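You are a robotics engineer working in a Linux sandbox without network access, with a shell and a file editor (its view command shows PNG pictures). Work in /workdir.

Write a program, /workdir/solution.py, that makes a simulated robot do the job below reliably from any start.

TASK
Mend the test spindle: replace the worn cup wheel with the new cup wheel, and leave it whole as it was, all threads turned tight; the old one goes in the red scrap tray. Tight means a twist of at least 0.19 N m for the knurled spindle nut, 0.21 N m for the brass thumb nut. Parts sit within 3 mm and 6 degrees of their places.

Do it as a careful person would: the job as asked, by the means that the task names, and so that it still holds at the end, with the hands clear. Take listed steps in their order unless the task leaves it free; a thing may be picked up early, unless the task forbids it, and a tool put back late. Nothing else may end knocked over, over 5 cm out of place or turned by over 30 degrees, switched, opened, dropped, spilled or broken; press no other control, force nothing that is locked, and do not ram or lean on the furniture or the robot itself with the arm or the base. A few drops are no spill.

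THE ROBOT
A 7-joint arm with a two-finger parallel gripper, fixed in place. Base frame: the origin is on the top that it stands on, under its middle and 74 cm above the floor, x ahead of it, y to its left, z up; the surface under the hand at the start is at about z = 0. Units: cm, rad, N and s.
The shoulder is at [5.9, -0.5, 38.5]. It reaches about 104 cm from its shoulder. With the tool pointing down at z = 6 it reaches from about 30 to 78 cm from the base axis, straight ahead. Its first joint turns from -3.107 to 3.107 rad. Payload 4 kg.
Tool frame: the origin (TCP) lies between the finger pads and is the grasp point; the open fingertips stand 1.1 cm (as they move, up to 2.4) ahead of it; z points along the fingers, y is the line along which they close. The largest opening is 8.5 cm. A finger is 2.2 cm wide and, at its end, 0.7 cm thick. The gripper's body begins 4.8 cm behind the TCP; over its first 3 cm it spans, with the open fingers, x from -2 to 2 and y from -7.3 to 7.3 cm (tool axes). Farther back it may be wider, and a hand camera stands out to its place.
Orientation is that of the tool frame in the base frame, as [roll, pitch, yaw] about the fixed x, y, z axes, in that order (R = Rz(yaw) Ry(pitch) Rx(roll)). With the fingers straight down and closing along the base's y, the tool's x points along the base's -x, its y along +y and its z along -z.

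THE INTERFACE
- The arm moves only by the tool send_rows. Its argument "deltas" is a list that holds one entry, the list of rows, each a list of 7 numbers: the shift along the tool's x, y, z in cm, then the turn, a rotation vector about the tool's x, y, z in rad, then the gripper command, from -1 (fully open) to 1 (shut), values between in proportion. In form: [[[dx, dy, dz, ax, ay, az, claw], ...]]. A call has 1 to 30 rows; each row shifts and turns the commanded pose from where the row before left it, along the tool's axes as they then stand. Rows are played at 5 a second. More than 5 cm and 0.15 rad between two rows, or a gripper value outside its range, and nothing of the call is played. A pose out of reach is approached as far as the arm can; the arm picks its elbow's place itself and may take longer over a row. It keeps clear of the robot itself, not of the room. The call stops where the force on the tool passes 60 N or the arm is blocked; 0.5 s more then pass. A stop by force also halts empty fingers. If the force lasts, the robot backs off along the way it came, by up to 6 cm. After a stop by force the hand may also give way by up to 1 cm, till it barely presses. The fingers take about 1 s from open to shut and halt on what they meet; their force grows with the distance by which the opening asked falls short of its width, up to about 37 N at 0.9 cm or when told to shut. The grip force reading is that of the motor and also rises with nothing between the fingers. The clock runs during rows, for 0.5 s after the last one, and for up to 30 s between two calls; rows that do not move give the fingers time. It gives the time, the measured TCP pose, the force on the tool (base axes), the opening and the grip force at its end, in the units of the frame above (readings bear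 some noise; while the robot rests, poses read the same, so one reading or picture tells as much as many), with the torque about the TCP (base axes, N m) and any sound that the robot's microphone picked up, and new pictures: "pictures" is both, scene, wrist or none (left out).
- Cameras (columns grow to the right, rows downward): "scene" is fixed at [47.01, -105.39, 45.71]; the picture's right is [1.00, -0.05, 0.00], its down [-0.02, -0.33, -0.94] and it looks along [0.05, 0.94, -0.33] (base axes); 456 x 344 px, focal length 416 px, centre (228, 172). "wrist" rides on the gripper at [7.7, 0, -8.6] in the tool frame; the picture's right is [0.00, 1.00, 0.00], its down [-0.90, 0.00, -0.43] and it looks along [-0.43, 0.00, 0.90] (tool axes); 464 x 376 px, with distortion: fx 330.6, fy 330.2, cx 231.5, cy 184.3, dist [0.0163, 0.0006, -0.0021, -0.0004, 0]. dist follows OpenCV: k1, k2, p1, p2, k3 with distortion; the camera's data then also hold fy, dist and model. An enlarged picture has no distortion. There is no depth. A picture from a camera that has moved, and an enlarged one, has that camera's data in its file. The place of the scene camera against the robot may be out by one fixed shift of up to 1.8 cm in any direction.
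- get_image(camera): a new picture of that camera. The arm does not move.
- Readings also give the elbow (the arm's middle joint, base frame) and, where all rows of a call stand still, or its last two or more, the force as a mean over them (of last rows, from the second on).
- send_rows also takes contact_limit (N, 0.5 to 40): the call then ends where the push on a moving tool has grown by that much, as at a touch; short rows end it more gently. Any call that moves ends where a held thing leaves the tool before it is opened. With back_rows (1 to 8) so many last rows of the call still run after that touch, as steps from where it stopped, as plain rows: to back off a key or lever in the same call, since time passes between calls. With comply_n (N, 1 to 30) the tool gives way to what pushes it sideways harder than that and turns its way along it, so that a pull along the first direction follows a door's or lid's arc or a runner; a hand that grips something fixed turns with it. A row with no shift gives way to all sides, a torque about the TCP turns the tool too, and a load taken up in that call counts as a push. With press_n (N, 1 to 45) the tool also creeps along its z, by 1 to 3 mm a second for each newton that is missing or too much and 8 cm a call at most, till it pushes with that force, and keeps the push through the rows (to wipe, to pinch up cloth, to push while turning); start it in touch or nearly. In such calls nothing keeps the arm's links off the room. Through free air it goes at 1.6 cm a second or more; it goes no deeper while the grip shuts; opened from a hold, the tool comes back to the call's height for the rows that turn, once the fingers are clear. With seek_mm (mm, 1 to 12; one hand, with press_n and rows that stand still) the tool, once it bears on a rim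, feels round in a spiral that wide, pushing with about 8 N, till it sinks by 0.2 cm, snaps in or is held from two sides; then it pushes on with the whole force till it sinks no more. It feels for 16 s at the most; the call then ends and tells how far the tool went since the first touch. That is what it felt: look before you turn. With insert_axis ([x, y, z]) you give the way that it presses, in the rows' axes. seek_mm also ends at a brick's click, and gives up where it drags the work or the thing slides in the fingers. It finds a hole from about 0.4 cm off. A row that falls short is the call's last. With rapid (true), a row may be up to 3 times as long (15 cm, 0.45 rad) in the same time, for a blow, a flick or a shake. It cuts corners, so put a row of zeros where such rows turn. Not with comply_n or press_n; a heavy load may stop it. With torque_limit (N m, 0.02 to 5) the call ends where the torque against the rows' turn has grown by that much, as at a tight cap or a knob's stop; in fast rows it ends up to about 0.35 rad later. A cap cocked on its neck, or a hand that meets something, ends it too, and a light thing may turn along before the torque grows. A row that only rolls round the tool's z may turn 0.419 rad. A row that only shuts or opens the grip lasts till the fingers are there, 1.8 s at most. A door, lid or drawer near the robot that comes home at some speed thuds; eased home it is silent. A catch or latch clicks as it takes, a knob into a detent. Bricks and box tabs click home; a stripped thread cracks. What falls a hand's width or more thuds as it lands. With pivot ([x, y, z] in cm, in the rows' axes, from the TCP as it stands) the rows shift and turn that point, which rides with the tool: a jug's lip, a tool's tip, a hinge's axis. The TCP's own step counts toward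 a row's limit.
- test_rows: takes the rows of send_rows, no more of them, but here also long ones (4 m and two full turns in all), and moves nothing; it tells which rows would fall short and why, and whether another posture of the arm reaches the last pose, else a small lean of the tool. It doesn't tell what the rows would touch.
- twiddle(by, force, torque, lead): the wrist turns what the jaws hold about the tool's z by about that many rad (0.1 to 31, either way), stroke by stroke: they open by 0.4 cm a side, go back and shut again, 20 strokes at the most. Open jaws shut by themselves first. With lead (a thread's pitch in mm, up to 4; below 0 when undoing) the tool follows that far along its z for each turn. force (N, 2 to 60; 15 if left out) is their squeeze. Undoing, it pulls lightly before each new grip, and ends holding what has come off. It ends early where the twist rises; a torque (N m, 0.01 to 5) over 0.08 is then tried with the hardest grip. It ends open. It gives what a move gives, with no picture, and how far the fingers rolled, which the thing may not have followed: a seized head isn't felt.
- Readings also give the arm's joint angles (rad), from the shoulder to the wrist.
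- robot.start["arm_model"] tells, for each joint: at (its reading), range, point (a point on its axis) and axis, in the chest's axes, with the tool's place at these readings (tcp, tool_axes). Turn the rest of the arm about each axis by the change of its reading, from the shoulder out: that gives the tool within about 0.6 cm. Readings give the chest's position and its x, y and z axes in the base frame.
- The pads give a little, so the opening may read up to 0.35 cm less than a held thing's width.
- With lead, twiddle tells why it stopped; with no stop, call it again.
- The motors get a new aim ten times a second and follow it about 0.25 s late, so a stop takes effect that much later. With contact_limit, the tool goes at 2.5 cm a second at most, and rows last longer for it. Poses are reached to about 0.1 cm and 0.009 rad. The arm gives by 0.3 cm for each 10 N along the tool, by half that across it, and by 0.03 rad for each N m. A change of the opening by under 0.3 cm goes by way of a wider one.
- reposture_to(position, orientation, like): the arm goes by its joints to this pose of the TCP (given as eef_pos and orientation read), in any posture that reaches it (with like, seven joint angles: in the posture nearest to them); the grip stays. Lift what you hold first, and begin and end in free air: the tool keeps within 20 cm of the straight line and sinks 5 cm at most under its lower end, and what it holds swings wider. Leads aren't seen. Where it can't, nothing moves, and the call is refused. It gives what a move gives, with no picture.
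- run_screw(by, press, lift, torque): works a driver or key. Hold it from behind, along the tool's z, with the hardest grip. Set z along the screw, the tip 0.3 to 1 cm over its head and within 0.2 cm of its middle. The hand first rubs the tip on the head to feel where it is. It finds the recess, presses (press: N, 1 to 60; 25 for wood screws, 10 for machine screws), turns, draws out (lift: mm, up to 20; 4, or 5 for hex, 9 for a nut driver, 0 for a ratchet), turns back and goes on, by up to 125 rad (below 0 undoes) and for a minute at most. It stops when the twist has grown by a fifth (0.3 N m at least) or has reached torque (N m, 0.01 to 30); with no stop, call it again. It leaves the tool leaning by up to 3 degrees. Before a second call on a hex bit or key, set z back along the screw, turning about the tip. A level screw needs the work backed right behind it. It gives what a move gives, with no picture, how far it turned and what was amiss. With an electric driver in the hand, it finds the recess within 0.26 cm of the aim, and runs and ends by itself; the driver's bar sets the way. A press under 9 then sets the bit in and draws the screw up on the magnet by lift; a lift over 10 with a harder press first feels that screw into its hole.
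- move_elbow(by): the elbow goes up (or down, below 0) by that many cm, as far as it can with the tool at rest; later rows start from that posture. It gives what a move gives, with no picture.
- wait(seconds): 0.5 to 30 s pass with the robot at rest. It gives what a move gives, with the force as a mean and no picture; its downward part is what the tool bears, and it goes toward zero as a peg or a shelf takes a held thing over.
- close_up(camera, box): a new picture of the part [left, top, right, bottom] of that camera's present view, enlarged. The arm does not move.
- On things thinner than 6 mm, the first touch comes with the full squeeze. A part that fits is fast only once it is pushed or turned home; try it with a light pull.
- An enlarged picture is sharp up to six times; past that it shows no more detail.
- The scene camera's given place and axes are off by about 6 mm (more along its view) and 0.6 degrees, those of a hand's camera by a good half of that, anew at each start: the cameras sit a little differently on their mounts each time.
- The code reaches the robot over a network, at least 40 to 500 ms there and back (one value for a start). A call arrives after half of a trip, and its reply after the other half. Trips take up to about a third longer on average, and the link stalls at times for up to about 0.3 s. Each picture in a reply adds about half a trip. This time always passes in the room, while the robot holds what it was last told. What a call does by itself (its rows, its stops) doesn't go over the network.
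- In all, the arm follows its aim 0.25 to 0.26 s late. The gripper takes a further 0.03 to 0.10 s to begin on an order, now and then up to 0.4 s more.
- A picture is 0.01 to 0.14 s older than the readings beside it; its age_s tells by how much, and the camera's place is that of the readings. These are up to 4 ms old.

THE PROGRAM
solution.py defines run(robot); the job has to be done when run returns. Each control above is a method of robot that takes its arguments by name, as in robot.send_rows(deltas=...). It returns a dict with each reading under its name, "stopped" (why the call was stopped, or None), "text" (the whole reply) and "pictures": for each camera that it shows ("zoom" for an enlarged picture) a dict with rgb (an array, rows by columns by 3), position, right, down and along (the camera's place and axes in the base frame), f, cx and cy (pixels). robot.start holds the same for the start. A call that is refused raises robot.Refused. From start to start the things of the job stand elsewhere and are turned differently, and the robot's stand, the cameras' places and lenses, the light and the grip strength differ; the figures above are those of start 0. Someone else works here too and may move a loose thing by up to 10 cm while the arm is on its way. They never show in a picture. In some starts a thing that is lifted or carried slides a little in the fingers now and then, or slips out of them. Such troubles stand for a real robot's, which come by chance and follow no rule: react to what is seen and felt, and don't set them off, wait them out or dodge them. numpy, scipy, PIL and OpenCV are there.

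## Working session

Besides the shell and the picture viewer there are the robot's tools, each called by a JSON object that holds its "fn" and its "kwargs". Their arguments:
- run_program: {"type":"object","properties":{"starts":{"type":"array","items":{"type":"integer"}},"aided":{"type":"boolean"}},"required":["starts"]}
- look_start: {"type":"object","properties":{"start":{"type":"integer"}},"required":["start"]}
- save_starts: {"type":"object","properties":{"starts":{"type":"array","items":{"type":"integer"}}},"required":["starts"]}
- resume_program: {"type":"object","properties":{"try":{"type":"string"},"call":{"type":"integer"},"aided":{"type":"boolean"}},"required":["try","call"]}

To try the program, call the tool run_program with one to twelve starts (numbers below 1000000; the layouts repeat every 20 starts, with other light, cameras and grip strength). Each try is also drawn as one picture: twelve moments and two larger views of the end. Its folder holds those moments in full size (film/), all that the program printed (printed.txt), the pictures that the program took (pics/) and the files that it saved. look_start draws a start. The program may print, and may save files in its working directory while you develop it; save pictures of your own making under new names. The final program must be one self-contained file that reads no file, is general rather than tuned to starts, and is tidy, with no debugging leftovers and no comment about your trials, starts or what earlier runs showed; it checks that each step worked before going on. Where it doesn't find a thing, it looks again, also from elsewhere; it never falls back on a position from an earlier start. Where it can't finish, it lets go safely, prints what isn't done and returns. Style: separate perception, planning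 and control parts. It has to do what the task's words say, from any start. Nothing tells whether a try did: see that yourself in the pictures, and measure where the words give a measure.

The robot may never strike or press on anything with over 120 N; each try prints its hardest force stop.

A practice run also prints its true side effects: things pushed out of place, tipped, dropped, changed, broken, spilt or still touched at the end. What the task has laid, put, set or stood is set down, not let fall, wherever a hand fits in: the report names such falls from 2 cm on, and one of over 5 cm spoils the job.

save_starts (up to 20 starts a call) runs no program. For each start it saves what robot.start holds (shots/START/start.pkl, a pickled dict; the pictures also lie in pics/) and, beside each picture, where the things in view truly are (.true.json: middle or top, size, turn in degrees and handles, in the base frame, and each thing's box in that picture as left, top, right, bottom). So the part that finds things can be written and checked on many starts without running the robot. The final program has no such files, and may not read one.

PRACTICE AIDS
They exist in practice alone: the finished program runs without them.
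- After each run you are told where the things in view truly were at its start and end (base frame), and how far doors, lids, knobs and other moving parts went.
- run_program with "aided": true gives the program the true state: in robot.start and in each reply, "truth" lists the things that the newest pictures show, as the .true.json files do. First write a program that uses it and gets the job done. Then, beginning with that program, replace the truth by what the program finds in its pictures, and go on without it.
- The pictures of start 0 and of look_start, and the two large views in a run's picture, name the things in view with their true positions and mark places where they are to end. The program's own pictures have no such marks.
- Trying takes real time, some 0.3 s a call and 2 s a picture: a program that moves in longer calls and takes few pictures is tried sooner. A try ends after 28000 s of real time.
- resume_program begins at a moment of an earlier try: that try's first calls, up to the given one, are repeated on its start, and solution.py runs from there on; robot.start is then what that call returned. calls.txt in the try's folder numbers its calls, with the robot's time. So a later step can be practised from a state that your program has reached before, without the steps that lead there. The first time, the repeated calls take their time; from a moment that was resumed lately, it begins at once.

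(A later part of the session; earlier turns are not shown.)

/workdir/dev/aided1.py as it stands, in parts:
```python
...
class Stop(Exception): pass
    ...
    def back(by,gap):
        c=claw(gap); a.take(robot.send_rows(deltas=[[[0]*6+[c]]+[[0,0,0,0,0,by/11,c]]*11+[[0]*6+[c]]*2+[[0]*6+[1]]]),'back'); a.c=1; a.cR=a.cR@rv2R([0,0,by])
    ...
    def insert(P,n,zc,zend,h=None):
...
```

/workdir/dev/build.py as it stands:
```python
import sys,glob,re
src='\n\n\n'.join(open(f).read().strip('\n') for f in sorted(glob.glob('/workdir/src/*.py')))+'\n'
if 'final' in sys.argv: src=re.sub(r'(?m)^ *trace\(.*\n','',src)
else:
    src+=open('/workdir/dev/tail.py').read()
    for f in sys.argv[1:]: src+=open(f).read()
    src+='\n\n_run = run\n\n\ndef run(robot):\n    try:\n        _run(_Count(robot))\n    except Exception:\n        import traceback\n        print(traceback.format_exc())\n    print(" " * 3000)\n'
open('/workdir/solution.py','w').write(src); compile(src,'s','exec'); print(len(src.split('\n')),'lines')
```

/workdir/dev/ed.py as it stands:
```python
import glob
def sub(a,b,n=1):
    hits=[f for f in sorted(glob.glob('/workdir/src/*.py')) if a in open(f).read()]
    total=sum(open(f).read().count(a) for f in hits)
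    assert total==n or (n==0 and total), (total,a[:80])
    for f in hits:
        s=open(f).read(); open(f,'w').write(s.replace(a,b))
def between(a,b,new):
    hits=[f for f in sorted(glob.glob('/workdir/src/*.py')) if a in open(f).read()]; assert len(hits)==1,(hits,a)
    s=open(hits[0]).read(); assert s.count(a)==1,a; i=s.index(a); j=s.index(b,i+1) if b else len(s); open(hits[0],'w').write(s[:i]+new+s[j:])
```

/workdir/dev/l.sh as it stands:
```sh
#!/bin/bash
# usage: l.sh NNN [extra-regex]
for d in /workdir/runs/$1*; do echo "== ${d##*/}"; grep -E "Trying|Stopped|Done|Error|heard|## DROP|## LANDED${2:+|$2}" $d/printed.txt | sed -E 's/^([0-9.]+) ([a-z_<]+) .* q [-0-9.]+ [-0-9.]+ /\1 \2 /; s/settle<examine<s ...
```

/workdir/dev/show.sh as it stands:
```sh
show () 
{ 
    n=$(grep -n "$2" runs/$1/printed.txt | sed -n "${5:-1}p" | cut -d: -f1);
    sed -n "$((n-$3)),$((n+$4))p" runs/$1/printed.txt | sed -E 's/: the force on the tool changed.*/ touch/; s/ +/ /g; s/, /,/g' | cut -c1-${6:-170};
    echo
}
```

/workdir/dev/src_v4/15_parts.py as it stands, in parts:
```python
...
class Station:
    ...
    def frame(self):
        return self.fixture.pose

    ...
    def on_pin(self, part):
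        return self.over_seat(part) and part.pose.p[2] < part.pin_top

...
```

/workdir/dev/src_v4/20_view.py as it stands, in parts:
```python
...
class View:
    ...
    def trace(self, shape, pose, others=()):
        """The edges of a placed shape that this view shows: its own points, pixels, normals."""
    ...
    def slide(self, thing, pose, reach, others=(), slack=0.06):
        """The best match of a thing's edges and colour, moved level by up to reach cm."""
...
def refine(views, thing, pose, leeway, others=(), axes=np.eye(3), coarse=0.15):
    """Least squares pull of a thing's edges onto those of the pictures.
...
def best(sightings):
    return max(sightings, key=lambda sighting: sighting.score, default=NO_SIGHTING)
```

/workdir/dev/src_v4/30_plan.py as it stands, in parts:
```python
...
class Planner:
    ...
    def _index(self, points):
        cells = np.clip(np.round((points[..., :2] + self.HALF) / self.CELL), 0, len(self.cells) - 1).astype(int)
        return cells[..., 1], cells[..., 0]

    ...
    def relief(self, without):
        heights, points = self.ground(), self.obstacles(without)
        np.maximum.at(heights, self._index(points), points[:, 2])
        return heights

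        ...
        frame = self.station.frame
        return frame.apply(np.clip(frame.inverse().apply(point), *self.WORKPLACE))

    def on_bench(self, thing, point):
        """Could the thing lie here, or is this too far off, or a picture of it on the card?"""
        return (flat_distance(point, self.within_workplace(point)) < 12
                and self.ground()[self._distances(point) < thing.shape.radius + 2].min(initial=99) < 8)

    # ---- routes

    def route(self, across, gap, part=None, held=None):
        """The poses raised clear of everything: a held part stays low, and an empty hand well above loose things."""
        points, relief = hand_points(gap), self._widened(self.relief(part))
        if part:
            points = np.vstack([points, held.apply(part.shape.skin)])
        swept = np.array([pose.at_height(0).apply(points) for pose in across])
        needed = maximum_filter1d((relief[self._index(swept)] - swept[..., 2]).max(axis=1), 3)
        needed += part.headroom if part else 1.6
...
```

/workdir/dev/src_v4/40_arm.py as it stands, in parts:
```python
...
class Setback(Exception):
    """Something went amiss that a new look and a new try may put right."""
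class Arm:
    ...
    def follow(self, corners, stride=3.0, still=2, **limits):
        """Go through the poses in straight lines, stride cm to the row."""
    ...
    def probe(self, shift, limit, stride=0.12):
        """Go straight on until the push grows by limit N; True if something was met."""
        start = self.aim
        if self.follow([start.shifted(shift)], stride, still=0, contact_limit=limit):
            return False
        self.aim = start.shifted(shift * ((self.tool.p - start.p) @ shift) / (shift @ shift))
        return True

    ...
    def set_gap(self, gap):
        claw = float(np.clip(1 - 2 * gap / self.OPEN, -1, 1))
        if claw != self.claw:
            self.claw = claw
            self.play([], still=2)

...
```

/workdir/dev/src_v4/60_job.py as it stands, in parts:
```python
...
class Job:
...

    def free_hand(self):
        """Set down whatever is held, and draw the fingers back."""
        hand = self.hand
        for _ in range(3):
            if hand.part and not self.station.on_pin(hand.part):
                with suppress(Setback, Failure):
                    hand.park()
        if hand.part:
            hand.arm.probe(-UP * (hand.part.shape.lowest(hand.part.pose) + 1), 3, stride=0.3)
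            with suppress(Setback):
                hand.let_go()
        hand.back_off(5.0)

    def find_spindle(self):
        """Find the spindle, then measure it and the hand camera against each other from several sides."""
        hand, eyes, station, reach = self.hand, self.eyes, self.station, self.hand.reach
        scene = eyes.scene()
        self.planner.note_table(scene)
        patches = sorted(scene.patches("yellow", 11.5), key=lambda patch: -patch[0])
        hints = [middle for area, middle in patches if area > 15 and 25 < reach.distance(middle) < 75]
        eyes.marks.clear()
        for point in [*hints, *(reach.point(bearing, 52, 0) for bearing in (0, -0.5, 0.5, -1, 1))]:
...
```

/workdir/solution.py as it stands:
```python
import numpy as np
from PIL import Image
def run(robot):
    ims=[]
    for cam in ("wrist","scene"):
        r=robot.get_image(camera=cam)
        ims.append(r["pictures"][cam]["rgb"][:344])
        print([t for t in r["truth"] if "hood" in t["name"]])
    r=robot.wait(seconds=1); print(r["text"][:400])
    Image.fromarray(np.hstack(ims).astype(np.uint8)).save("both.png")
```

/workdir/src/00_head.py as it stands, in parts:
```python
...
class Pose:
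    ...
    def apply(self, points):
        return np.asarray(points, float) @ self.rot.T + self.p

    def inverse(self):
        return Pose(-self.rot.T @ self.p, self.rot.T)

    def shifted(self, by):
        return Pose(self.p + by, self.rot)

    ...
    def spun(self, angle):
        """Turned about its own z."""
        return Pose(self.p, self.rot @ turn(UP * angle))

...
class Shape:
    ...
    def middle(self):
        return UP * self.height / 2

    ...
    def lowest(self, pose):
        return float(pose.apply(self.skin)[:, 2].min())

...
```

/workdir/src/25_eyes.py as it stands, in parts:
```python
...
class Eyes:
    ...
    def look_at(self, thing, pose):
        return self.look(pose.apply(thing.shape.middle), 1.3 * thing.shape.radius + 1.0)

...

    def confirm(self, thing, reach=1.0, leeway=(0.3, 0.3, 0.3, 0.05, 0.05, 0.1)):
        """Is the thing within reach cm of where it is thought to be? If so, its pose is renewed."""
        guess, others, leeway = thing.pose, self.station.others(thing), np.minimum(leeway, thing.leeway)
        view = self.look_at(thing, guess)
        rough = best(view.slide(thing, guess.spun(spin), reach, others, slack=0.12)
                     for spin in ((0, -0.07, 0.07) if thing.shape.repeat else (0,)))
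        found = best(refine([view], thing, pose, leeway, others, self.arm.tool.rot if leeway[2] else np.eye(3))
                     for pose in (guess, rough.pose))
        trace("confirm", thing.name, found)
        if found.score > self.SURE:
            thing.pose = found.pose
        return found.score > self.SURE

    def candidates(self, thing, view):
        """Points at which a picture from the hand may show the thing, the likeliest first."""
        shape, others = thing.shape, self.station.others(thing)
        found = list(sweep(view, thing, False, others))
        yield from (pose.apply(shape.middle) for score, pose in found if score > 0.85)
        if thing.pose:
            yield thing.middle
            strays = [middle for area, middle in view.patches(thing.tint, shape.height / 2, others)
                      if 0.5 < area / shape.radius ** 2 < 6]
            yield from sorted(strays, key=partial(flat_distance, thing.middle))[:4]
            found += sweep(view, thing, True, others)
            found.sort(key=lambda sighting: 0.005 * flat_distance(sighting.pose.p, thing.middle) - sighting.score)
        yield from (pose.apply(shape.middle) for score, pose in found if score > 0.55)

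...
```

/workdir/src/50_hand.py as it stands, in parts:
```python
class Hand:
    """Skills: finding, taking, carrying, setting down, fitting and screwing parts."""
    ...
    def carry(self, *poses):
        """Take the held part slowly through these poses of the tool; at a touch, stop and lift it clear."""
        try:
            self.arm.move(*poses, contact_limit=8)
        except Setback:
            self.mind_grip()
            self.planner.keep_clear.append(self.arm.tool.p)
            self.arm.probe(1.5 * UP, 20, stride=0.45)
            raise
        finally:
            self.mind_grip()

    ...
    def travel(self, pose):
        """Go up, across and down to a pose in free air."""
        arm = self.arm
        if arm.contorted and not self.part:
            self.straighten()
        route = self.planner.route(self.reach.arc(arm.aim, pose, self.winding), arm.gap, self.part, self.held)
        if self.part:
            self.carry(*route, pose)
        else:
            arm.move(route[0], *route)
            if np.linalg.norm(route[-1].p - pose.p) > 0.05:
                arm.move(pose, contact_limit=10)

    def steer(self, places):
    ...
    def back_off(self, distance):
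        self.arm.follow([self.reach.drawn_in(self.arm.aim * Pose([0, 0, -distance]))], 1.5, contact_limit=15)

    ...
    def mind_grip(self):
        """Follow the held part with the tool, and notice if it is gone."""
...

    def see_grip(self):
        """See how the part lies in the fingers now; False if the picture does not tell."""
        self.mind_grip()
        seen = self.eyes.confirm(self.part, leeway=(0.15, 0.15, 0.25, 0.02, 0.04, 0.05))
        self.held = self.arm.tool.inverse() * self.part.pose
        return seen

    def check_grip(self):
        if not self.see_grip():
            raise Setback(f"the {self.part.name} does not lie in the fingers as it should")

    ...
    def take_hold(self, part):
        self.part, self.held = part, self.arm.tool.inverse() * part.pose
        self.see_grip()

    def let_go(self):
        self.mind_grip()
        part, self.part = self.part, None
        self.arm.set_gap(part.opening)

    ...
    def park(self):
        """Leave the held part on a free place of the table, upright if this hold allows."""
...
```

```bash
cd /workdir && cat > /tmp/e.py <<'EOF'
import sys; sys.path.insert(0,'/workdir/dev')
from ed import *
between('''    def confirm(self, thing''','''    def candidates(''','''    def confirm(self, thing, reach=1.0, leeway=(0.3, 0.3, 0.3, 0.05, 0.05, 0.1), sinks=()):
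        """Is the thing within reach cm of its pose, or clearly lower by one of the sinks? If so, that is renewed."""
        others, leeway = self.station.others(thing), np.minimum(leeway, thing.leeway)
        view = self.look_at(thing, thing.pose)

        def fitted(guess):
            rough = best(view.slide(thing, guess.spun(spin), reach, others, slack=0.12)
                         for spin in ((0, -0.07, 0.07) if thing.shape.repeat else (0,)))
            return best(refine([view], thing, pose, leeway, others, self.arm.tool.rot if leeway[2] else np.eye(3))
                        for pose in (guess, rough.pose))

        found = fitted(thing.pose)
        lower = best(fitted(thing.pose.shifted(-UP * sink)) for sink in sinks if found.score < 0.8)
        trace("confirm", thing.name, found)
        trace("lower", thing.name, lower) if lower.pose else None
        if lower.score > found.score + 0.1:
            found = lower
        if found.score > self.SURE:
            thing.pose = found.pose
        return found.score > self.SURE

''')
sub('''        except Setback:
            self.mind_grip()
            self.planner.keep_clear''','''        except Setback:
            self.see_grip()
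            self.planner.keep_clear''')
sub('''        if self.part:
            self.carry(*route, pose)
''','''        if self.part:
            climb = next((i for i, place in enumerate(route) if place.p[2] > route[0].p[2] + 3), 0)
            if climb:
                self.carry(*route[:climb])
                self.see_grip()
            self.carry(*route[climb:], pose)
''')
sub('''        """Go up, across and down to a pose in free air."""''','''        """Go up, across and down to a pose in free air; a held part is looked at before it is taken high up."""''')
between('''    def see_grip(self):''','''    def check_grip(''','''    def see_grip(self, sinks=(0.8, 1.6)):
        """See how the part lies in the fingers now; False if the picture does not tell."""
        self.mind_grip()
        part, before = self.part, self.part.middle
        seen = self.eyes.confirm(part, leeway=(0.15, 0.15, 0.25, 0.02, 0.04, 0.05), sinks=sinks)
        self.held = self.arm.tool.inverse() * part.pose
        if part.middle[2] < before[2] - 0.9:
            raise Setback(f"the {part.name} slid down in the fingers")
        return seen

''')
sub('''self.arm.tool.inverse() * part.pose
        self.see_grip()
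''','''self.arm.tool.inverse() * part.pose
        self.see_grip(sinks=())
''')
sub('''    # ---- routes
''','''    def just_over_table(self, part):
        points = part.pose.apply(part.shape.skin)
        return points[:, 2].min() < 3.5 and self.relief(part)[self._index(points)].max() <= 0

    # ---- routes
''')
between('''    def free_hand(self):''','''    def find_spindle(''','''    def free_hand(self):
        """Set down whatever is held, on the spot where that is safe, and draw the fingers back."""
        hand, part = self.hand, self.hand.part
        for _ in range(3):
            if hand.part and not (self.station.on_pin(part) or self.planner.just_over_table(part)):
                with suppress(Setback, Failure):
                    hand.park()
        if hand.part:
            hand.arm.probe(-UP * (part.shape.lowest(part.pose) + 1), 3, stride=0.3)
            with suppress(Setback):
                hand.let_go()
            part.lost |= not self.station.on_pin(part)
        hand.back_off(5.0)

''')
EOF
python /tmp/e.py; cat dev/x_drop.py
```

```text
# ---- development only: let parts fall during carries
_rng = np.random.default_rng()
_carry, _settle = Hand.carry, Eyes.settle
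_count = {}
CHANCE = {"brass thumb nut": 0.5, "wheel hood": 0.12, "knurled spindle nut": 0.5, "wheel flange": 0.5, "worn cup wheel": 0.4, "new cup wheel": 0.4}


def _true(robot, name):
    for cam in ("wrist", "scene"):
        for t in robot.get_image(camera=cam).get("truth", []):
            if t["name"] == name: return t


def _drop_carry(self, *poses):
    part, arm = self.part, self.arm
    way = [arm.aim, *poses]
    legs = [(k, np.linalg.norm(b.p - a.p)) for k, (a, b) in enumerate(zip(way, way[1:])) if max(part.shape.lowest(a * self.held), part.shape.lowest(b * self.held)) > 5.5]
    if sum(l for _, l in legs) < 3 or _count.get(part.name, 0) >= 1 or _rng.random() > CHANCE[part.name]:
        return _carry(self, *poses)
    _count[part.name] = _count.get(part.name, 0) + 1
    w = np.array([l for _, l in legs]); k = legs[_rng.choice(len(legs), p=w / w.sum())][0]
    arm.follow(way[1:k + 1] + [way[k].shifted(_rng.random() * (way[k + 1].p - way[k].p))], stride=1.5)
    self.mind_grip()
    start = self.station.frame.inverse().apply(part.pose.p)
    arm.set_gap(part.pinch.width + 0.5)
    arm.set_gap(0)
    print("## DROP", part.name, "local", start.round(1), "call", _N[0])
    self.mind_grip()
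    return _carry(self, *poses[k:])


_calls = [0]


def _told_settle(self, thing, point, views):
    import pickle
    _calls[0] += 1
    before = {x.name: (x.pose.p, x.pose.rot) for x in self.station.things if x.pose}
    ok = _settle(self, thing, point, views)
    if thing.name in before:
        t = _true(self.robot, thing.name)
        for v in views: v._maps = {}
        pickle.dump(dict(name=thing.name, truth=t, point=point, frame=(self.station.frame.p, self.station.frame.rot), poses=before,
                         views=[{k: (x.p, x.rot) if isinstance(x, Pose) else np.uint8(x) if k == "rgb" else x for k, x in v.__dict__.items() if k != "gradients"} for v in views]), open(f"settle{_calls[0]}.pkl", "wb"))
        if t: print("## LANDED", _calls[0], thing.name, self.station.frame.inverse().apply(t["centre"]).round(1), "tilt", t["tilt"], *(["err", (thing.middle - t["centre"]).round(1), round(np.degrees(thing.pose.tilt))] if ok else ["NO, off", round(flat_distance(point, t["centre"]))]))
        else: print("## LANDED unseen", ok)
    return ok


Hand.carry, Eyes.settle = _drop_carry, _told_settle
```

```bash
cd /workdir && cat > dev/x_slide.py <<'EOF'


# ---- development only: let parts slide down to the table during low carries
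_rng = np.random.default_rng()
_carry0 = Hand.carry
_slid = {}


def _slide_carry(self, *poses):
    part, arm = self.part, self.arm
    low = [k for k, p in enumerate(poses) if part.shape.lowest(p * self.held) < 2.0]
    if not low or _slid.get(part.name, 0) >= (2 if "hood" in part.name else 1) or part.thread or _rng.random() > 0.8:
        return _carry0(self, *poses)
    _slid[part.name] = _slid.get(part.name, 0) + 1
    k = _rng.choice(low)
    arm.follow([*poses[:k], poses[k].shifted(-0.1 * UP)], stride=1.5)
    self.mind_grip()
    arm.set_gap(part.pinch.width + 0.5)
    arm.set_gap(0)
    print("## DROP", part.name, "local", self.station.frame.inverse().apply(part.pose.p).round(1), "gap", arm.gap, k, len(poses))
    self.mind_grip()
    return _carry0(self, *poses[k:])


Hand.carry = _slide_carry
EOF
python dev/build.py dev/x_slide.py
```

```text
1831 lines
```

{"fn": "run_program", "kwargs": {"starts": [0,17,18,1,2,5], "aided": true}}

```text
start 0: the program ran to its end; ended at 1082 s after 451 calls; force stops 0; side effects: none; picture: runs/032_start0/film.png
truly, at the start (base frame, cm): new cup wheel middle [37.1, 10.9, 2.0], turned -85.0 degrees; wheel flange middle [46.0, -13.4, 8.5], turned -45.0 degrees; wheel hood middle [47.1, -12.3, 10.5], turned -45.0 degrees; knurled spindle nut middle [46.0, -13.4, 10.9], turned -45.0 degrees; brass thumb nut middle [51.8, -19.2, 13.9], turned -45.0 degrees; worn cup wheel middle [46.0, -13.4, 8.0], turned -45.0 degrees; scrap top [72.5, -37.8, 0.4], turned -45.0 degrees; spindle leaflet middle [60.5, 15.7, 13.3], turned -45.0 degrees
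truly, at the end (base frame, cm): new cup wheel middle [46.0, -13.3, 8.0], turned 5.0 degrees; wheel flange middle [46.1, -13.4, 8.5], turned -63.0 degrees; wheel hood middle [47.1, -12.3, 10.5], turned -45.0 degrees; knurled spindle nut middle [46.0, -13.4, 10.9], turned -135.0 degrees; brass thumb nut middle [51.8, -19.2, 13.9], turned -164.0 degrees; worn cup wheel middle [71.5, -38.5, 2.4], turned -104.0 degrees; spindle leaflet middle [60.5, 15.7, 13.3], turned -45.0 degrees

start 17: the program ran to its end; ended at 1364 s after 588 calls; force stops 0; side effects: none; picture: runs/032_start17/film.png
truly, at the start (base frame, cm): new cup wheel middle [13.6, 28.1, 2.0], turned 34.0 degrees; wheel flange middle [39.0, -6.3, 8.5], turned -45.0 degrees; wheel hood middle [40.0, -5.2, 10.5], turned -45.0 degrees; knurled spindle nut middle [39.0, -6.3, 10.9], turned -45.0 degrees; brass thumb nut middle [44.8, -12.1, 13.9], turned -45.0 degrees; worn cup wheel middle [39.0, -6.3, 8.0], turned -45.0 degrees; scrap top [65.5, -30.7, 0.4], turned -45.0 degrees; welded test plate middle [42.5, -39.5, 0.7], turned -41.0 degrees; red scrap tray middle [65.5, -30.7, 1.5], turned -45.0 degrees
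truly, at the end (base frame, cm): new cup wheel middle [38.9, -6.3, 8.0], turned 20.0 degrees; wheel flange middle [38.9, -6.3, 8.5], turned -125.0 degrees; wheel hood middle [40.0, -5.2, 10.5], turned -45.0 degrees; knurled spindle nut middle [39.0, -6.3, 10.9], turned 84.0 degrees; brass thumb nut middle [44.8, -12.1, 13.9], turned -162.0 degrees; worn cup wheel middle [65.4, -30.8, 2.4], turned 1.0 degrees; spindle leaflet middle [63.5, 9.9, 13.3], turned -60.0 degrees

start 18: the program ran to its end; ended at 1156 s after 491 calls; force stops 0; side effects: none; picture: runs/032_start18/film.png
truly, at the start (base frame, cm): new cup wheel middle [31.3, 20.4, 2.0], turned 80.0 degrees; wheel flange middle [46.0, -13.4, 8.5], turned -45.0 degrees; wheel hood middle [47.1, -12.3, 10.5], turned -45.0 degrees; knurled spindle nut middle [46.0, -13.4, 10.9], turned -45.0 degrees; brass thumb nut middle [51.8, -19.2, 13.9], turned -45.0 degrees; worn cup wheel middle [46.0, -13.4, 8.0], turned -45.0 degrees; scrap top [72.5, -37.8, 0.4], turned -45.0 degrees; spindle leaflet middle [68.5, 6.3, 13.3], turned -52.0 degrees; welded test plate middle [49.6, -46.6, 0.7], turned -41.0 degrees
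truly, at the end (base frame, cm): new cup wheel middle [46.0, -13.5, 8.0], turned -102.0 degrees; wheel flange middle [46.0, -13.4, 8.5], turned -32.0 degrees; wheel hood middle [47.1, -12.4, 10.5], turned -45.0 degrees; knurled spindle nut middle [46.0, -13.4, 10.9], turned -134.0 degrees; brass thumb nut middle [51.8, -19.2, 13.9], turned 150.0 degrees; worn cup wheel middle [71.8, -37.0, 2.4], turned -104.0 degrees; scrap top [72.5, -37.8, 0.4], turned -45.0 degrees; spindle leaflet middle [68.5, 6.3, 13.3], turned -52.0 degrees

start 1: the program ran to its end; ended at 1704 s after 680 calls; force stops 0; side effects: none; picture: runs/032_start1/film.png
truly, at the start (base frame, cm): new cup wheel middle [73.6, -25.6, 2.0], turned 79.0 degrees; wheel flange middle [48.0, -23.1, 8.5], turned 180.0 degrees; wheel hood middle [48.0, -24.6, 10.5], turned 180.0 degrees; knurled spindle nut middle [48.0, -23.1, 10.9], turned 180.0 degrees; brass thumb nut middle [39.8, -23.1, 13.9], turned 180.0 degrees; worn cup wheel middle [48.0, -23.1, 8.0], turned 180.0 degrees; scrap top [12.0, -24.6, 0.4], turned 180.0 degrees
truly, at the end (base frame, cm): new cup wheel middle [47.9, -23.0, 8.0], turned -27.0 degrees; wheel flange middle [48.1, -23.2, 8.5], turned 67.0 degrees; wheel hood middle [48.0, -24.6, 10.5], turned 180.0 degrees; knurled spindle nut middle [48.0, -23.1, 10.9], turned 84.0 degrees; brass thumb nut middle [39.8, -23.1, 13.9], turned 111.0 degrees; worn cup wheel middle [11.8, -24.9, 2.4], turned 46.0 degrees; spindle leaflet middle [53.5, -49.3, 13.3], turned 176.0 degrees

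start 2: the program ran to its end; ended at 1347 s after 570 calls; force stops 0; side effects: none; picture: runs/032_start2/film.png
truly, at the start (base frame, cm): new cup wheel middle [75.2, 31.2, 2.0], turned -159.0 degrees; wheel flange middle [48.0, 26.9, 8.5], turned 180.0 degrees; wheel hood middle [48.0, 25.4, 10.5], turned 180.0 degrees; knurled spindle nut middle [48.0, 26.9, 10.9], turned 180.0 degrees; brass thumb nut middle [39.8, 26.9, 13.9], turned 180.0 degrees; worn cup wheel middle [48.0, 26.9, 8.0], turned 180.0 degrees; scrap top [12.0, 25.4, 0.4], turned 180.0 degrees; welded test plate middle [22.0, 47.9, 0.7], turned -176.0 degrees; red scrap tray middle [12.0, 25.4, 1.5], turned 180.0 degrees
truly, at the end (base frame, cm): new cup wheel middle [48.0, 26.8, 8.0], turned -133.0 degrees; wheel flange middle [48.0, 26.9, 8.5], turned -158.0 degrees; wheel hood middle [48.0, 25.4, 10.5], turned 180.0 degrees; knurled spindle nut middle [48.0, 26.9, 10.9], turned -62.0 degrees; brass thumb nut middle [39.8, 26.9, 13.9], turned -74.0 degrees; worn cup wheel middle [14.4, 27.6, 2.4], turned -45.0 degrees; scrap top [12.0, 25.4, 0.4], turned 180.0 degrees; spindle leaflet middle [57.2, -3.3, 13.3], turned -163.0 degrees

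start 5: the program ran to its end; ended at 1510 s after 639 calls; force stops 0; side effects: none; picture: runs/032_start5/film.png
truly, at the start (base frame, cm): new cup wheel middle [73.4, -34.2, 2.0], turned 53.0 degrees; wheel hood middle [53.0, -24.6, 10.5], turned 180.0 degrees; brass thumb nut middle [44.8, -23.1, 13.9], turned 180.0 degrees; worn cup wheel middle [53.0, -23.1, 8.0], turned 180.0 degrees; scrap top [17.0, -24.6, 0.4], turned 180.0 degrees; spindle leaflet middle [42.9, -58.1, 13.3], turned 172.0 degrees; red scrap tray middle [17.0, -24.6, 1.5], turned 180.0 degrees
truly, at the end (base frame, cm): new cup wheel middle [53.0, -23.0, 8.0], turned 143.0 degrees; wheel hood middle [53.0, -24.6, 10.5], turned 180.0 degrees; brass thumb nut middle [44.8, -23.1, 13.9], turned 37.0 degrees; worn cup wheel middle [17.0, -24.8, 2.4], turned 45.0 degrees
```

```bash
cd /workdir && ls runs | tail -1; bash dev/l.sh 032; echo; grep -h -B1 "lower " runs/032*/printed.txt | grep -E "#[0-9]+ (confirm|lower)" | sed -E 's/.*#[0-9]+ (confirm|lower) [a-z_<]+ ([a-z ]+) ([0-9.]+) .*/\1 \2 \3/' | paste - - | awk '{print $(NF-1), $(NF/2), $NF}' | sort | awk '{a[$1]=a[$1]" "$2"/"$3} END{for(k in a) print k, a[k]}'
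```

```text
032_start5
== 032_start0
## DROP wheel hood local [ 0. -12.5 1.5] gap 2.4 0 1
## DROP wheel hood local [ 0.4 -18.9 1.5] gap 2.39 4 6
Done
== 032_start1
## DROP wheel hood local [-14. -19. 1.4] gap 2.4 9 10
## DROP wheel flange local [ 1.9 -20.6 1.5] gap 0.0 12 14
Trying again: the wheel flange slipped out of the fingers.
Trying again: the wheel flange is not where it was seen.
Trying again: the wheel flange is not where it was seen.
Trying again: the wheel flange is not where it was seen.
Trying again: the wheel hood is not where it was seen.
## DROP wheel hood local [ -6.6 -14.8 1.5] gap 2.3 5 11
Trying again: the wheel hood slid down in the fingers.
Trying again: the brass thumb nut is not where it was seen.
Done
== 032_start17
Trying again: the wheel hood slipped out of the fingers.
Trying again: the wheel hood is not where it was seen.
## DROP wheel hood local [ 8.5 -20.7 1.6] gap 2.38 4 8
## DROP wheel flange local [ 18.6 -10. 1.5] gap 2.5 12 14
Trying again: the wheel flange slipped out of the fingers.
710.6 move<carry<_slide_carry heard: thud stopped in row 14: the held thing left the tool; the commanded pose is now the measured one
Trying again: the new cup wheel slipped out of the fingers.
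## DROP new cup wheel local [-20.7 11.3 1.5] gap 1.28 5 7
Trying again: the new cup wheel slid down in the fingers.
Trying again: the wheel hood is not where it was seen.
## DROP wheel hood local [ 8.6 -21.4 1.6] gap 2.4 1 10
Trying again: the wheel hood slid down in the fingers.
Done
== 032_start18
## DROP wheel hood local [ 0. -12.5 1.4] gap 2.42 0 1
## DROP wheel hood local [ 0.5 -17.3 1.7] gap 2.4 3 6
## DROP wheel flange local [ -0. -11.5 1.4] gap 2.51 11 12
Trying again: the new cup wheel is not where it was seen.
Trying again: the wheel hood is not where it was seen.
Done
== 032_start2
## DROP wheel hood local [ -0. -12.5 1.6] gap 2.21 0 1
## DROP wheel flange local [ 9.5 -22.6 1.6] gap 0.0 17 18
Trying again: the wheel flange slipped out of the fingers.
## DROP new cup wheel local [-27.2 -4.4 1.6] gap 1.28 0 4
Trying again: the new cup wheel slid down in the fingers.
Trying again: the wheel hood is not where it was seen.
## DROP wheel hood local [ -0. -12.6 1.5] gap 2.18 0 1
Trying again: the wheel hood slid down in the fingers.
Done
== 032_start5
## DROP wheel hood local [ -8.5 -17.7 1.5] gap 2.43 6 7
## DROP wheel flange local [ 6.4 -22.1 1.5] gap 0.0 14 15
Trying again: the wheel flange slipped out of the fingers.
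Trying again: the knurled spindle nut slipped out of the fingers.
Trying again: the knurled spindle nut slipped out of the fingers.
Trying again: the fingers did not shut on the knurled spindle nut.
Trying again: the knurled spindle nut slipped out of the fingers.
Trying again: the wheel hood is not where it was seen.
## DROP wheel hood local [ -6.8 -15.9 1.6] gap 2.41 1 7
Trying again: the wheel hood slid down in the fingers.
Done

flange  0.76/0.73
wheel  0.44/0.84 0.48/0.83 0.7/0.71 0.71/0.64 0.72/0.72 0.73/0.74 0.74/0.59 0.74/0.74 0.75/0.75 0.76/0.65 0.76/0.65 0.76/0.76 0.77/0.67 0.78/0.78 0.78/0.8
hood  0.28/0.88 0.31/0.87 0.37/0.88 0.37/0.92 0.78/0.77
```

```bash
cd /workdir && grep -E "flange" runs/032_start1/printed.txt | cut -c1-170 | head -24; echo; grep -E "knurled|set_gap<close_on<pick" runs/032_start5/printed.txt | sed -E 's/ F \[.*gap/ gap/' | cut -c1-170 | sed -n '8,44p'
```

```text
## step take off the wheel flange
  #194 confirm confirm<reach_for<pick<take_off wheel flange 0.9 [ 47.95 -23.13   7.27] tilt 0.1 head -179.9
  #198 confirm confirm<see_grip<take_hold<pick<take_off wheel flange 0.89 [ 47.93 -23.23   7.3 ] tilt 1.1 head -179.9
## DROP wheel flange local [  1.9 -20.6   1.5] gap 0.0 12 14
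Trying again: the wheel flange slipped out of the fingers.
  #213 settle settle<examine<search<pick<take_off wheel flange 0.96 [46.07 -1.65  0.05] tilt 1.0 head 0.1
  #217 confirm confirm<reach_for<pick<take_off wheel flange 0.02 [46.46 -2.72  0.03] tilt 0.8 head 0.1
Trying again: the wheel flange is not where it was seen.
  #227 settle settle<examine<search<pick<take_off wheel flange 0.0 [45.05 -0.84  2.83] tilt 105.3 head 18.4
  #233 settle settle<examine<search<pick<take_off wheel flange 0.65 [53.17 -7.17  0.1 ] tilt 0.7 head 0.0
  #239 settle settle<examine<search<pick<take_off wheel flange 0.38 [ 45.07 -21.73  10.23] tilt 88.7 head 73.4
  #245 settle settle<examine<search<pick<take_off wheel flange 0.38 [8.25 3.94 2.34] tilt 130.2 head 115.6
  #254 settle settle<examine<search<pick<take_off wheel flange 0.43 [9.74 6.94 1.51] tilt 49.7 head -46.5
  #260 settle settle<examine<search<pick<take_off wheel flange 0.3 [ 51.63 -19.42  11.9 ] tilt 147.5 head 123.5
  #266 settle settle<examine<search<pick<take_off wheel flange 0.46 [ 60.83 -17.7    1.79] tilt 87.4 head -95.0
  #272 settle settle<examine<search<pick<take_off wheel flange 0.4 [ 60.9  -17.37   1.76] tilt 73.0 head -84.6
  #280 settle settle<examine<search<pick<take_off wheel flange 0.57 [53.2  -7.15  0.14] tilt 1.2 head 0.0
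  #286 settle settle<examine<search<pick<take_off wheel flange 0.32 [12.23  4.39  2.84] tilt 50.0 head -67.6
  #292 settle settle<examine<search<pick<take_off wheel flange 0.15 [ 47.29 -15.35   3.92] tilt 0.7 head 0.0
  #298 settle settle<examine<search<pick<take_off wheel flange 0.19 [ 45.8  -15.07   7.71] tilt 176.3 head 0.1
  #306 settle settle<examine<search<pick<take_off wheel flange 0.25 [8.55 0.01 2.42] tilt 49.2 head -76.4
  #312 settle settle<examine<search<pick<take_off wheel flange 0.22 [10.07  6.29  1.64] tilt 52.8 head -60.3
  #318 settle settle<examine<search<pick<take_off wheel flange 0.68 [53.26 -7.16  0.18] tilt 1.3 head 0.0
  #322 confirm confirm<reach_for<pick<take_off wheel flange 0.43 [53.19 -7.17 -0.02] tilt 0.1 head 0.1

550.8 set_gap<close_on<pick<fetch [53.03, -18.72, 10.06] [-3.14, 0.002, -0.002] gap 1.31 q -0.29 0.089
612.1 set_gap<close_on<pick<fetch [69.15, -34.1, 4.17] [3.136, -0.002, -1.607] gap 1.28 q 0.166 -1.072
668.2 set_gap<close_on<pick<fetch [47.51, 0.07, 3.44] [-3.141, -0.012, -0.422] gap 2.48 q -0.005 -0.464
## step fit the knurled spindle nut
  #295 confirm confirm<reach_for<pick<fetch<fit knurled spindle nut 0.88 [46.07 -9.46  0.08] tilt 0.2 head -28.5
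723.4 set_gap<close_on<pick<fetch [46.06, -9.52, 2.93] [3.14, -0.005, 1.068] gap 3.55 q -0.216 0.747
  #299 confirm confirm<see_grip<take_hold<pick<fetch<fit knurled spindle nut 0.84 [46.14 -9.52  0.01] tilt 0.6 head -28.5
Trying again: the knurled spindle nut slipped out of the fingers.
  #312 settle settle<examine<search<pick<fetch<fit knurled spindle nut 0.85 [ 45.73 -10.75   1.79] tilt 88.1 head -31.2
  #316 confirm confirm<reach_for<pick<fetch<fit knurled spindle nut 0.87 [ 45.73 -10.66   1.82] tilt 89.9 head -30.3
770.4 set_gap<close_on<pick<fetch [44.21, -12.76, 3.46] [-2.847, 0.452, -1.965] gap 3.52 q -0.742 -0.449
  #320 confirm confirm<see_grip<take_hold<pick<fetch<fit knurled spindle nut 0.87 [ 45.89 -10.74   1.85] tilt 90.0 head -30.3
  #326 confirm confirm<locate<set_down<park<fetch<fit knurled spindle nut 0.93 [45.58 -9.44 -0.02] tilt 0.4 head -13.2
  #331 confirm confirm<reach_for<pick<fetch<fit knurled spindle nut 0.88 [45.61 -9.49  0.08] tilt 0.4 head -13.2
818.7 set_gap<close_on<pick<fetch [45.63, -9.51, 3.0] [-3.133, 0.002, 1.203] gap 3.46 q -0.199 0.918
  #335 confirm confirm<see_grip<take_hold<pick<fetch<fit knurled spindle nut 0.83 [45.65 -9.56  0.01] tilt 0.2 head -13.2
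  #338 confirm confirm<see_grip<travel<slip_on<fit knurled spindle nut 0.88 [ 46.36 -10.28   4.17] tilt 0.4 head -20.8
Trying again: the knurled spindle nut slipped out of the fingers.
  #350 settle settle<examine<search<pick<fetch<fit knurled spindle nut 0.43 [44.4  -9.38  2.68] tilt 106.7 head 50.9
  #356 settle settle<examine<search<pick<fetch<fit knurled spindle nut 0.84 [ 44.99 -10.04   1.98] tilt 90.5 head -127.8
  #360 confirm confirm<reach_for<pick<fetch<fit knurled spindle nut 0.86 [ 44.95 -10.08   1.6 ] tilt 89.6 head -127.9
885.2 set_gap<close_on<pick<fetch [42.93, -7.85, 3.74] [2.457, -0.656, -0.201] gap 0.0 q 0.834 -1.592 stopped in row 1: the held thing left the tool; the commanded pose i
887.1 set_gap<close_on<pick<fetch [42.94, -7.82, 3.7] [2.458, -0.658, -0.201] gap 5.05 q 0.833 -1.593
Trying again: the fingers did not shut on the knurled spindle nut.
  #374 settle settle<examine<search<pick<fetch<fit knurled spindle nut 0.88 [ 46.46 -11.29   1.95] tilt 89.4 head -92.5
  #378 confirm confirm<reach_for<pick<fetch<fit knurled spindle nut 0.87 [ 46.52 -11.19   1.59] tilt 89.5 head -92.3
929.4 set_gap<close_on<pick<fetch [43.59, -11.66, 3.57] [-2.468, -0.652, -0.498] gap 3.57 q -0.826 1.234
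  #382 confirm confirm<see_grip<take_hold<pick<fetch<fit knurled spindle nut 0.93 [ 46.59 -10.77   1.43] tilt 89.6 head -96.4
  #389 confirm confirm<locate<set_down<park<fetch<fit knurled spindle nut 0.89 [45.58 -9.4  -0.06] tilt 1.3 head 31.4
  #392 confirm confirm<reach_for<pick<fetch<fit knurled spindle nut 0.89 [45.54 -9.13  0.08] tilt 0.7 head 31.4
967.0 set_gap<close_on<pick<fetch [45.59, -9.11, 3.08] [3.135, 0.005, 1.014] gap 3.59 q 0.506 2.229
  #396 confirm confirm<see_grip<take_hold<pick<fetch<fit knurled spindle nut 0.85 [45.59 -9.19  0.03] tilt 0.4 head 31.4
Trying again: the knurled spindle nut slipped out of the fingers.
  #411 settle settle<examine<search<pick<fetch<fit knurled spindle nut 0.95 [ 46.1  -10.06   0.21] tilt 0.5 head -0.0
  #415 confirm confirm<reach_for<pick<fetch<fit knurled spindle nut 0.88 [46.16 -9.99  0.08] tilt 0.1 head -0.0
1019.7 set_gap<close_on<pick<fetch [46.07, -10.0, 3.05] [-3.141, 0.0, 1.168] gap 3.5 q -0.264 0.771
  #419 confirm confirm<see_grip<take_hold<pick<fetch<fit knurled spindle nut 0.83 [46.1  -9.97  0.02] tilt 0.5 head -0.0
```

```bash
cd /workdir && . dev/show.sh; for k in 1 2 3; do show 032_start5 "nut slipped" 5 0 $k 200; done; ls runs/032_start1/pics | sed -n '60,100p' | tr '\n' ' '; grep -E "flange|hood" runs/032_start1/printed.txt | cut -c1-150 | sed -n '36,56p'
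```

```text
723.4 set_gap<close_on<pick<fetch [46.06,-9.52,2.93] [3.14,-0.005,1.068] F [-0.22,0.1,0.47] M 0.02 gap 3.55 q -0.216 0.747
 #299 confirm confirm<see_grip<take_hold<pick<fetch<fit knurled spindle nut 0.84 [46.14 -9.52 0.01] tilt 0.6 head -28.5
725.3 probe<pick<fetch [46.08,-9.49,3.88] [3.138,-0.005,1.068] F [0.3,-1.2,-1.5] M 0.02 gap 3.55 q -0.232 0.754
728.8 move<carry<_slide_carry [47.02,-10.88,9.46] [3.138,-0.004,0.854] F [-0.4,-0.8,0.4] M 0.0 gap 0.0 q -0.291 0.693 stopped in row 5: the held thing left the tool; the commanded pose is now the meas
730.6 set_gap<mind_grip<see_grip<carry [47.03,-10.86,9.47] [3.138,-0.004,0.854] F [0.08,0.08,-0.05] M -0.02 gap 5.09 q -0.293 0.693
Trying again: the knurled spindle nut slipped out of the fingers.

820.6 probe<pick<fetch [45.69,-9.44,4.08] [-3.133,0.003,1.201] F [-0.1,-0.3,-1.9] M 0.03 gap 3.46 q -0.216 0.925
823.2 move<carry<_slide_carry [46.4,-10.23,7.19] [-3.135,0.002,1.07] F [-0.22,0.15,-0.42] M 0.02 gap 3.46 q -0.251 0.885
 #338 confirm confirm<see_grip<travel<slip_on<fit knurled spindle nut 0.88 [ 46.36 -10.28 4.17] tilt 0.4 head -20.8
826.0 move<carry<_slide_carry [47.48,-11.73,9.67] [-3.133,0.0,0.843] F [0.4,-0.5,-0.2] M 0.0 gap 0.0 q -0.25 0.791 stopped in row 3: the held thing left the tool; the commanded pose is now the measure
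827.9 set_gap<mind_grip<see_grip<carry [47.49,-11.73,9.69] [-3.135,-0.002,0.843] F [0.17,0.08,-0.01] M 0.01 gap 5.02 q -0.25 0.791
Trying again: the knurled spindle nut slipped out of the fingers.

967.0 set_gap<close_on<pick<fetch [45.59,-9.11,3.08] [3.135,0.005,1.014] F [-0.39,0.01,0.26] M 0.01 gap 3.59 q 0.506 2.229
 #396 confirm confirm<see_grip<take_hold<pick<fetch<fit knurled spindle nut 0.85 [45.59 -9.19 0.03] tilt 0.4 head 31.4
968.8 probe<pick<fetch [45.57,-9.2,3.97] [3.134,0.007,1.016] F [-0.2,-0.4,-2.4] M 0.0 gap 3.59 q 0.527 2.208
972.8 move<carry<_slide_carry [47.13,-11.27,8.82] [3.131,0.004,0.752] F [0.23,0.16,0.7] M 0.04 gap 0.01 q 0.723 1.885 stopped in row 5: the held thing left the tool; the commanded pose is now the meas
974.7 set_gap<mind_grip<see_grip<carry [47.13,-11.27,8.81] [3.131,0.004,0.752] F [0.21,-0.02,0.06] M 0.03 gap 5.04 q 0.723 1.885
Trying again: the knurled spindle nut slipped out of the fingers.

136_wrist.png 138_wrist.json 138_wrist.png 140_wrist.json 140_wrist.png 143_wrist.json 143_wrist.png 145_wrist.json 145_wrist.png 155_wrist.json 155_wrist.png 159_zoom.json 159_zoom.png 221_zoom.json 221_zoom.png 229_zoom.json 229_zoom.png 233_zoom.json 233_zoom.png 238_zoom.json 238_zoom.png 248_wrist.json 248_wrist.png 250_zoom.json 250_zoom.png 252_zoom.json 252_zoom.png 254_zoom.json 254_zoom.png 258_zoom.json 258_zoom.png 263_wrist.json 263_wrist.png 265_zoom.json 265_zoom.png 267_zoom.json 267_zoom.png 269_zoom.json 269_zoom.png 271_zoom.json 271_zoom.png   #322 confirm confirm<reach_for<pick<take_off wheel flange 0.43 [53.19 -7.17 -0.02] tilt 0.1 head 0.1
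Trying again: the wheel flange is not where it was seen.
  #332 settle settle<examine<search<pick<take_off wheel flange 0.74 [53.15 -7.17  0.02] tilt 0.4 head 0.1
  #336 confirm confirm<reach_for<pick<take_off wheel flange 0.45 [53.17 -7.16 -0.02] tilt 0.2 head 0.1
Trying again: the wheel flange is not where it was seen.
  #346 settle settle<examine<search<pick<take_off wheel flange 0.73 [53.15 -7.17  0.07] tilt 0.1 head 0.1
  #350 confirm confirm<reach_for<pick<take_off wheel flange 0.84 [53.1  -7.18  0.09] tilt 0.3 head 0.2
  #354 confirm confirm<see_grip<take_hold<pick<take_off wheel flange 0.67 [53.21 -7.08  0.06] tilt 0.4 head -0.1
  #361 confirm confirm<locate<set_down<park<take_off wheel flange 0.86 [45.99 -2.34  0.12] tilt 0.3 head -123.6
## step fit the wheel flange
  #415 confirm confirm<reach_for<pick<fetch<fit wheel flange 0.87 [46.03 -2.48  0.03] tilt 0.6 head -123.6
  #419 confirm confirm<see_grip<take_hold<pick<fetch<fit wheel flange 0.79 [46.06 -2.49  0.06] tilt 0.5 head -123.6
  #422 confirm confirm<see_grip<travel<slip_on<fit wheel flange 0.87 [47.45 -7.23  3.83] tilt 0.1 head -126.6
  #424 confirm confirm<see_grip<check_grip<slip_on<fit wheel flange 0.86 [ 47.87 -23.11  13.28] tilt 0.7 head -134.6
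  #430 confirm confirm<see_grip<check_grip<slip_on<fit wheel flange 0.84 [ 48.05 -23.21   7.28] tilt 0.2 head -135.2
  #433 confirm confirm<locate<fit wheel flange 0.86 [ 48.03 -23.18   7.31] tilt 0.3 head -135.2
## step fit the wheel hood
  #512 confirm confirm<reach_for<pick<fetch<fit wheel hood 0.94 [62.86 -4.    0.04] tilt 0.2 head -3.7
Trying again: the wheel hood is not where it was seen.
  #515 confirm confirm<reach_for<pick<fetch<fit wheel hood 0.92 [62.89 -3.91  0.03] tilt 0.5 head -3.7
  #519 confirm confirm<see_grip<take_hold<pick<fetch<fit wheel hood 0.88 [62.84 -3.92  0.08] tilt 0.6 head -3.7
```

```bash
cd /workdir && for d in runs/*_start5; do echo "== $d $(grep -c DROP $d/printed.txt)"; grep -E "left the tool|slipped|Done|Stopped" $d/printed.txt | sed -E 's/\] \[.*gap/] gap/; s/; the comm.*//' | cut -c1-130 | head -8; done 2>/dev/null | tail -40; sed -n '/^ *#30[0-9] /p' runs/032_start5/printed.txt | head -2; grep -E "^30[0-2] " runs/032_start5/calls.txt; . dev/show.sh; show 032_start5 "#419" 0 8
```

```text
== runs/012_start5 0
== runs/016_start5 1
188.4 move<travel<_drop_travel [34.98, -22.95, 6.65] gap 0.0 q -0.202 -0.654 stopped in row 22: the held thing left the tool
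Trying again: the brass thumb nut slipped out of the fingers.
238.0 move<travel<_drop_travel [34.95, -16.53, 6.87] gap 0.0 q -0.25 -0.361 stopped in row 5: the held thing left the tool
Trying again: the brass thumb nut slipped out of the fingers.
Stopped: not upright. Not done: take off the wheel hood; take off the knurled spindle nut; take off the wheel flange; lay the worn
== runs/022_start5 1
Trying again: the brass thumb nut slipped out of the fingers.
Stopped: the fingers cannot get at the brass thumb nut. Not done: take off the brass thumb nut; take off the wheel hood; take off 
== runs/023_start5 1
Trying again: the wheel hood slipped out of the fingers.
Stopped: the wheel hood is nowhere to be seen. Not done: take off the wheel hood; take off the knurled spindle nut; take off the w
== runs/024_start5 1
Trying again: the wheel hood slipped out of the fingers.
Done: the new cup wheel is fitted, both nuts are tight, and the worn wheel lies in the scrap tray.
== runs/032_start5 3
Trying again: the wheel flange slipped out of the fingers.
728.8 move<carry<_slide_carry [47.02, -10.88, 9.46] gap 0.0 q -0.291 0.693 stopped in row 5: the held thing left the tool
Trying again: the knurled spindle nut slipped out of the fingers.
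826.0 move<carry<_slide_carry [47.48, -11.73, 9.67] gap 0.0 q -0.25 0.791 stopped in row 3: the held thing left the tool
Trying again: the knurled spindle nut slipped out of the fingers.
885.2 set_gap<close_on<pick<fetch [42.93, -7.85, 3.74] gap 0.0 q 0.834 -1.592 stopped in row 1: the held thing left the tool
972.8 move<carry<_slide_carry [47.13, -11.27, 8.82] gap 0.01 q 0.723 1.885 stopped in row 5: the held thing left the tool
Trying again: the knurled spindle nut slipped out of the fingers.
300 725.3 s send_rows
301 728.8 s send_rows
302 730.6 s send_rows
 #419 confirm confirm<see_grip<take_hold<pick<fetch<fit knurled spindle nut 0.83 [46.1 -9.97 0.02] tilt 0.5 head -0.0
1021.5 probe<pick<fetch [46.08,-10.06,4.01] [-3.14,0.0,1.168] F [-0.1,-0.2,-1.3] M -0.02 gap 3.5 q -0.284 0.784
1025.3 move<carry<_slide_carry [46.81,-11.04,10.07] [-3.142,0.0,1.042] F [0.22,-0.25,-0.59] M -0.01 gap 3.5 q -0.401 0.768
 #422 confirm confirm<see_grip<travel<slip_on<fit knurled spindle nut 0.88 [ 46.84 -11.04 6.98] tilt 0.2 head -7.2
1033.6 move<carry<_slide_carry [53.03,-23.14,16.07] [-3.135,0.004,-0.402] F [0.28,0.05,-1.3] M 0.0 gap 3.5 q -0.119 -0.021
 #424 confirm confirm<see_grip<check_grip<slip_on<fit knurled spindle nut 0.91 [ 53.03 -23.13 13.02] tilt 0.3 head -90.0
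1035.4 move<slip_on<fit [52.94,-23.12,15.21] [-3.139,-0.002,-0.41] F [0.14,-0.3,-1.69] M 0.0 gap 3.5 q -0.11 -0.035
1036.7 move<slip_on<fit [52.93,-23.11,15.06] [-3.139,-0.002,-0.41] F [0.03,-0.08,-1.17] M -0.01 gap 3.5 q -0.108 -0.035
1039.6 probe<slip_on<fit [52.96,-23.12,13.95] [-3.139,0.0,-0.41] F [-0.1,0.0,0.8] M -0.01 gap 3.5 q -0.105 -0.037 stopped in row 11 touch
```

```bash
cd /workdir && ls runs/032_start1/pics | grep png | sed -n '50,110p' | tr '\n' ' '; cat dev/mont.py
```

```text
271_zoom.png 273_zoom.png 276_zoom.png 278_zoom.png 280_zoom.png 282_zoom.png 285_zoom.png 287_zoom.png 289_zoom.png 290_scene.png 292_wrist.png 294_zoom.png 296_zoom.png 298_zoom.png 301_zoom.png 303_zoom.png 305_zoom.png 307_zoom.png 309_zoom.png 311_zoom.png 314_zoom.png 316_zoom.png 318_zoom.png 320_wrist.png 322_zoom.png 324_zoom.png 326_zoom.png 329_zoom.png 331_zoom.png 333_zoom.png 335_zoom.png 337_zoom.png 339_zoom.png 341_zoom.png 344_zoom.png 346_zoom.png 348_wrist.png 350_zoom.png 352_zoom.png 354_zoom.png 356_zoom.png 359_zoom.png 361_zoom.png 363_zoom.png 365_zoom.png 367_zoom.png 372_zoom.png 376_wrist.png 378_zoom.png 380_zoom.png 382_zoom.png 387_zoom.png 391_wrist.png 393_zoom.png 395_zoom.png 397_zoom.png 401_zoom.png 405_zoom.png 413_zoom.png 417_zoom.png 423_zoom.png import pickle,numpy as np,cv2
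from PIL import Image
for cam in ['scene','wrist']:
  for h in range(2):
    ims=[]
    for s in range(h*10,h*10+10):
        d=pickle.load(open(f'shots/{s}/start.pkl','rb'))
        im=np.array(d['pictures'][cam]['rgb']).copy()
        cv2.putText(im,str(s),(5,20),0,0.7,(255,255,0),2)
        ims.append(im)
    ims+= [ims[0]*0]*2
    Image.fromarray(np.vstack([np.hstack(ims[i*4:i*4+4]) for i in range(3)])).save(f'dev/{cam}{h}.png')
```

```bash
cd /workdir && grep -E "hood" runs/032_start5/printed.txt | grep -E "locate|reach_for" | cut -c1-150; ls runs/032_start5/pics | grep png | awk -F_ '$1>295 && $1<350' | tr '\n' ' '; python - <<'EOF'
from PIL import Image
import numpy as np,glob
def L(f): return np.array(Image.open(f).convert('RGB').resize((464,376)))
a=[L(f'/workdir/runs/032_start1/pics/{n}.png') for n in ('263_wrist','273_zoom','276_zoom','278_zoom')]
f5=sorted(glob.glob('/workdir/runs/032_start5/pics/3*_wrist.png'))
b=[L(f'/workdir/runs/032_start1/pics/{n}.png') for n in ('372_zoom','387_zoom','401_zoom')]+[L(f5[0])]
print(f5)
Image.fromarray(np.vstack([np.hstack(a),np.hstack(b)])).save('/workdir/dev/a.png')
EOF
```

```text
  #97 confirm confirm<reach_for<pick<take_off wheel hood 0.93 [ 53.01 -22.95   5.33] tilt 1.2 head 179.9
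  #124 confirm confirm<locate<set_down<park<take_off wheel hood 0.71 [61.12 -5.77  0.62] tilt 2.8 head 0.4
  #490 confirm confirm<reach_for<pick<fetch<fit wheel hood 0.92 [61.47 -6.36  0.03] tilt 0.0 head 1.3
  #493 confirm confirm<reach_for<pick<fetch<fit wheel hood 0.9 [61.49 -6.32  0.03] tilt 0.4 head 1.4
  #518 confirm confirm<reach_for<pick<fetch<fit wheel hood 0.93 [ 52.92 -11.39   0.03] tilt 0.1 head 1.8
  #549 confirm confirm<locate<fit wheel hood 0.89 [ 53.1  -22.62   5.38] tilt 3.8 head -180.0
297_zoom.png 301_wrist.png 304_wrist.png 306_wrist.png 313_wrist.png 316_zoom.png 320_zoom.png 324_zoom.png 327_zoom.png 330_zoom.png 336_zoom.png 339_zoom.png 343_zoom.png 348_zoom.png ['/workdir/runs/032_start5/pics/301_wrist.png', '/workdir/runs/032_start5/pics/304_wrist.png', '/workdir/runs/032_start5/pics/306_wrist.png', '/workdir/runs/032_start5/pics/313_wrist.png', '/workdir/runs/032_start5/pics/355_wrist.png', '/workdir/runs/032_start5/pics/395_wrist.png']
```

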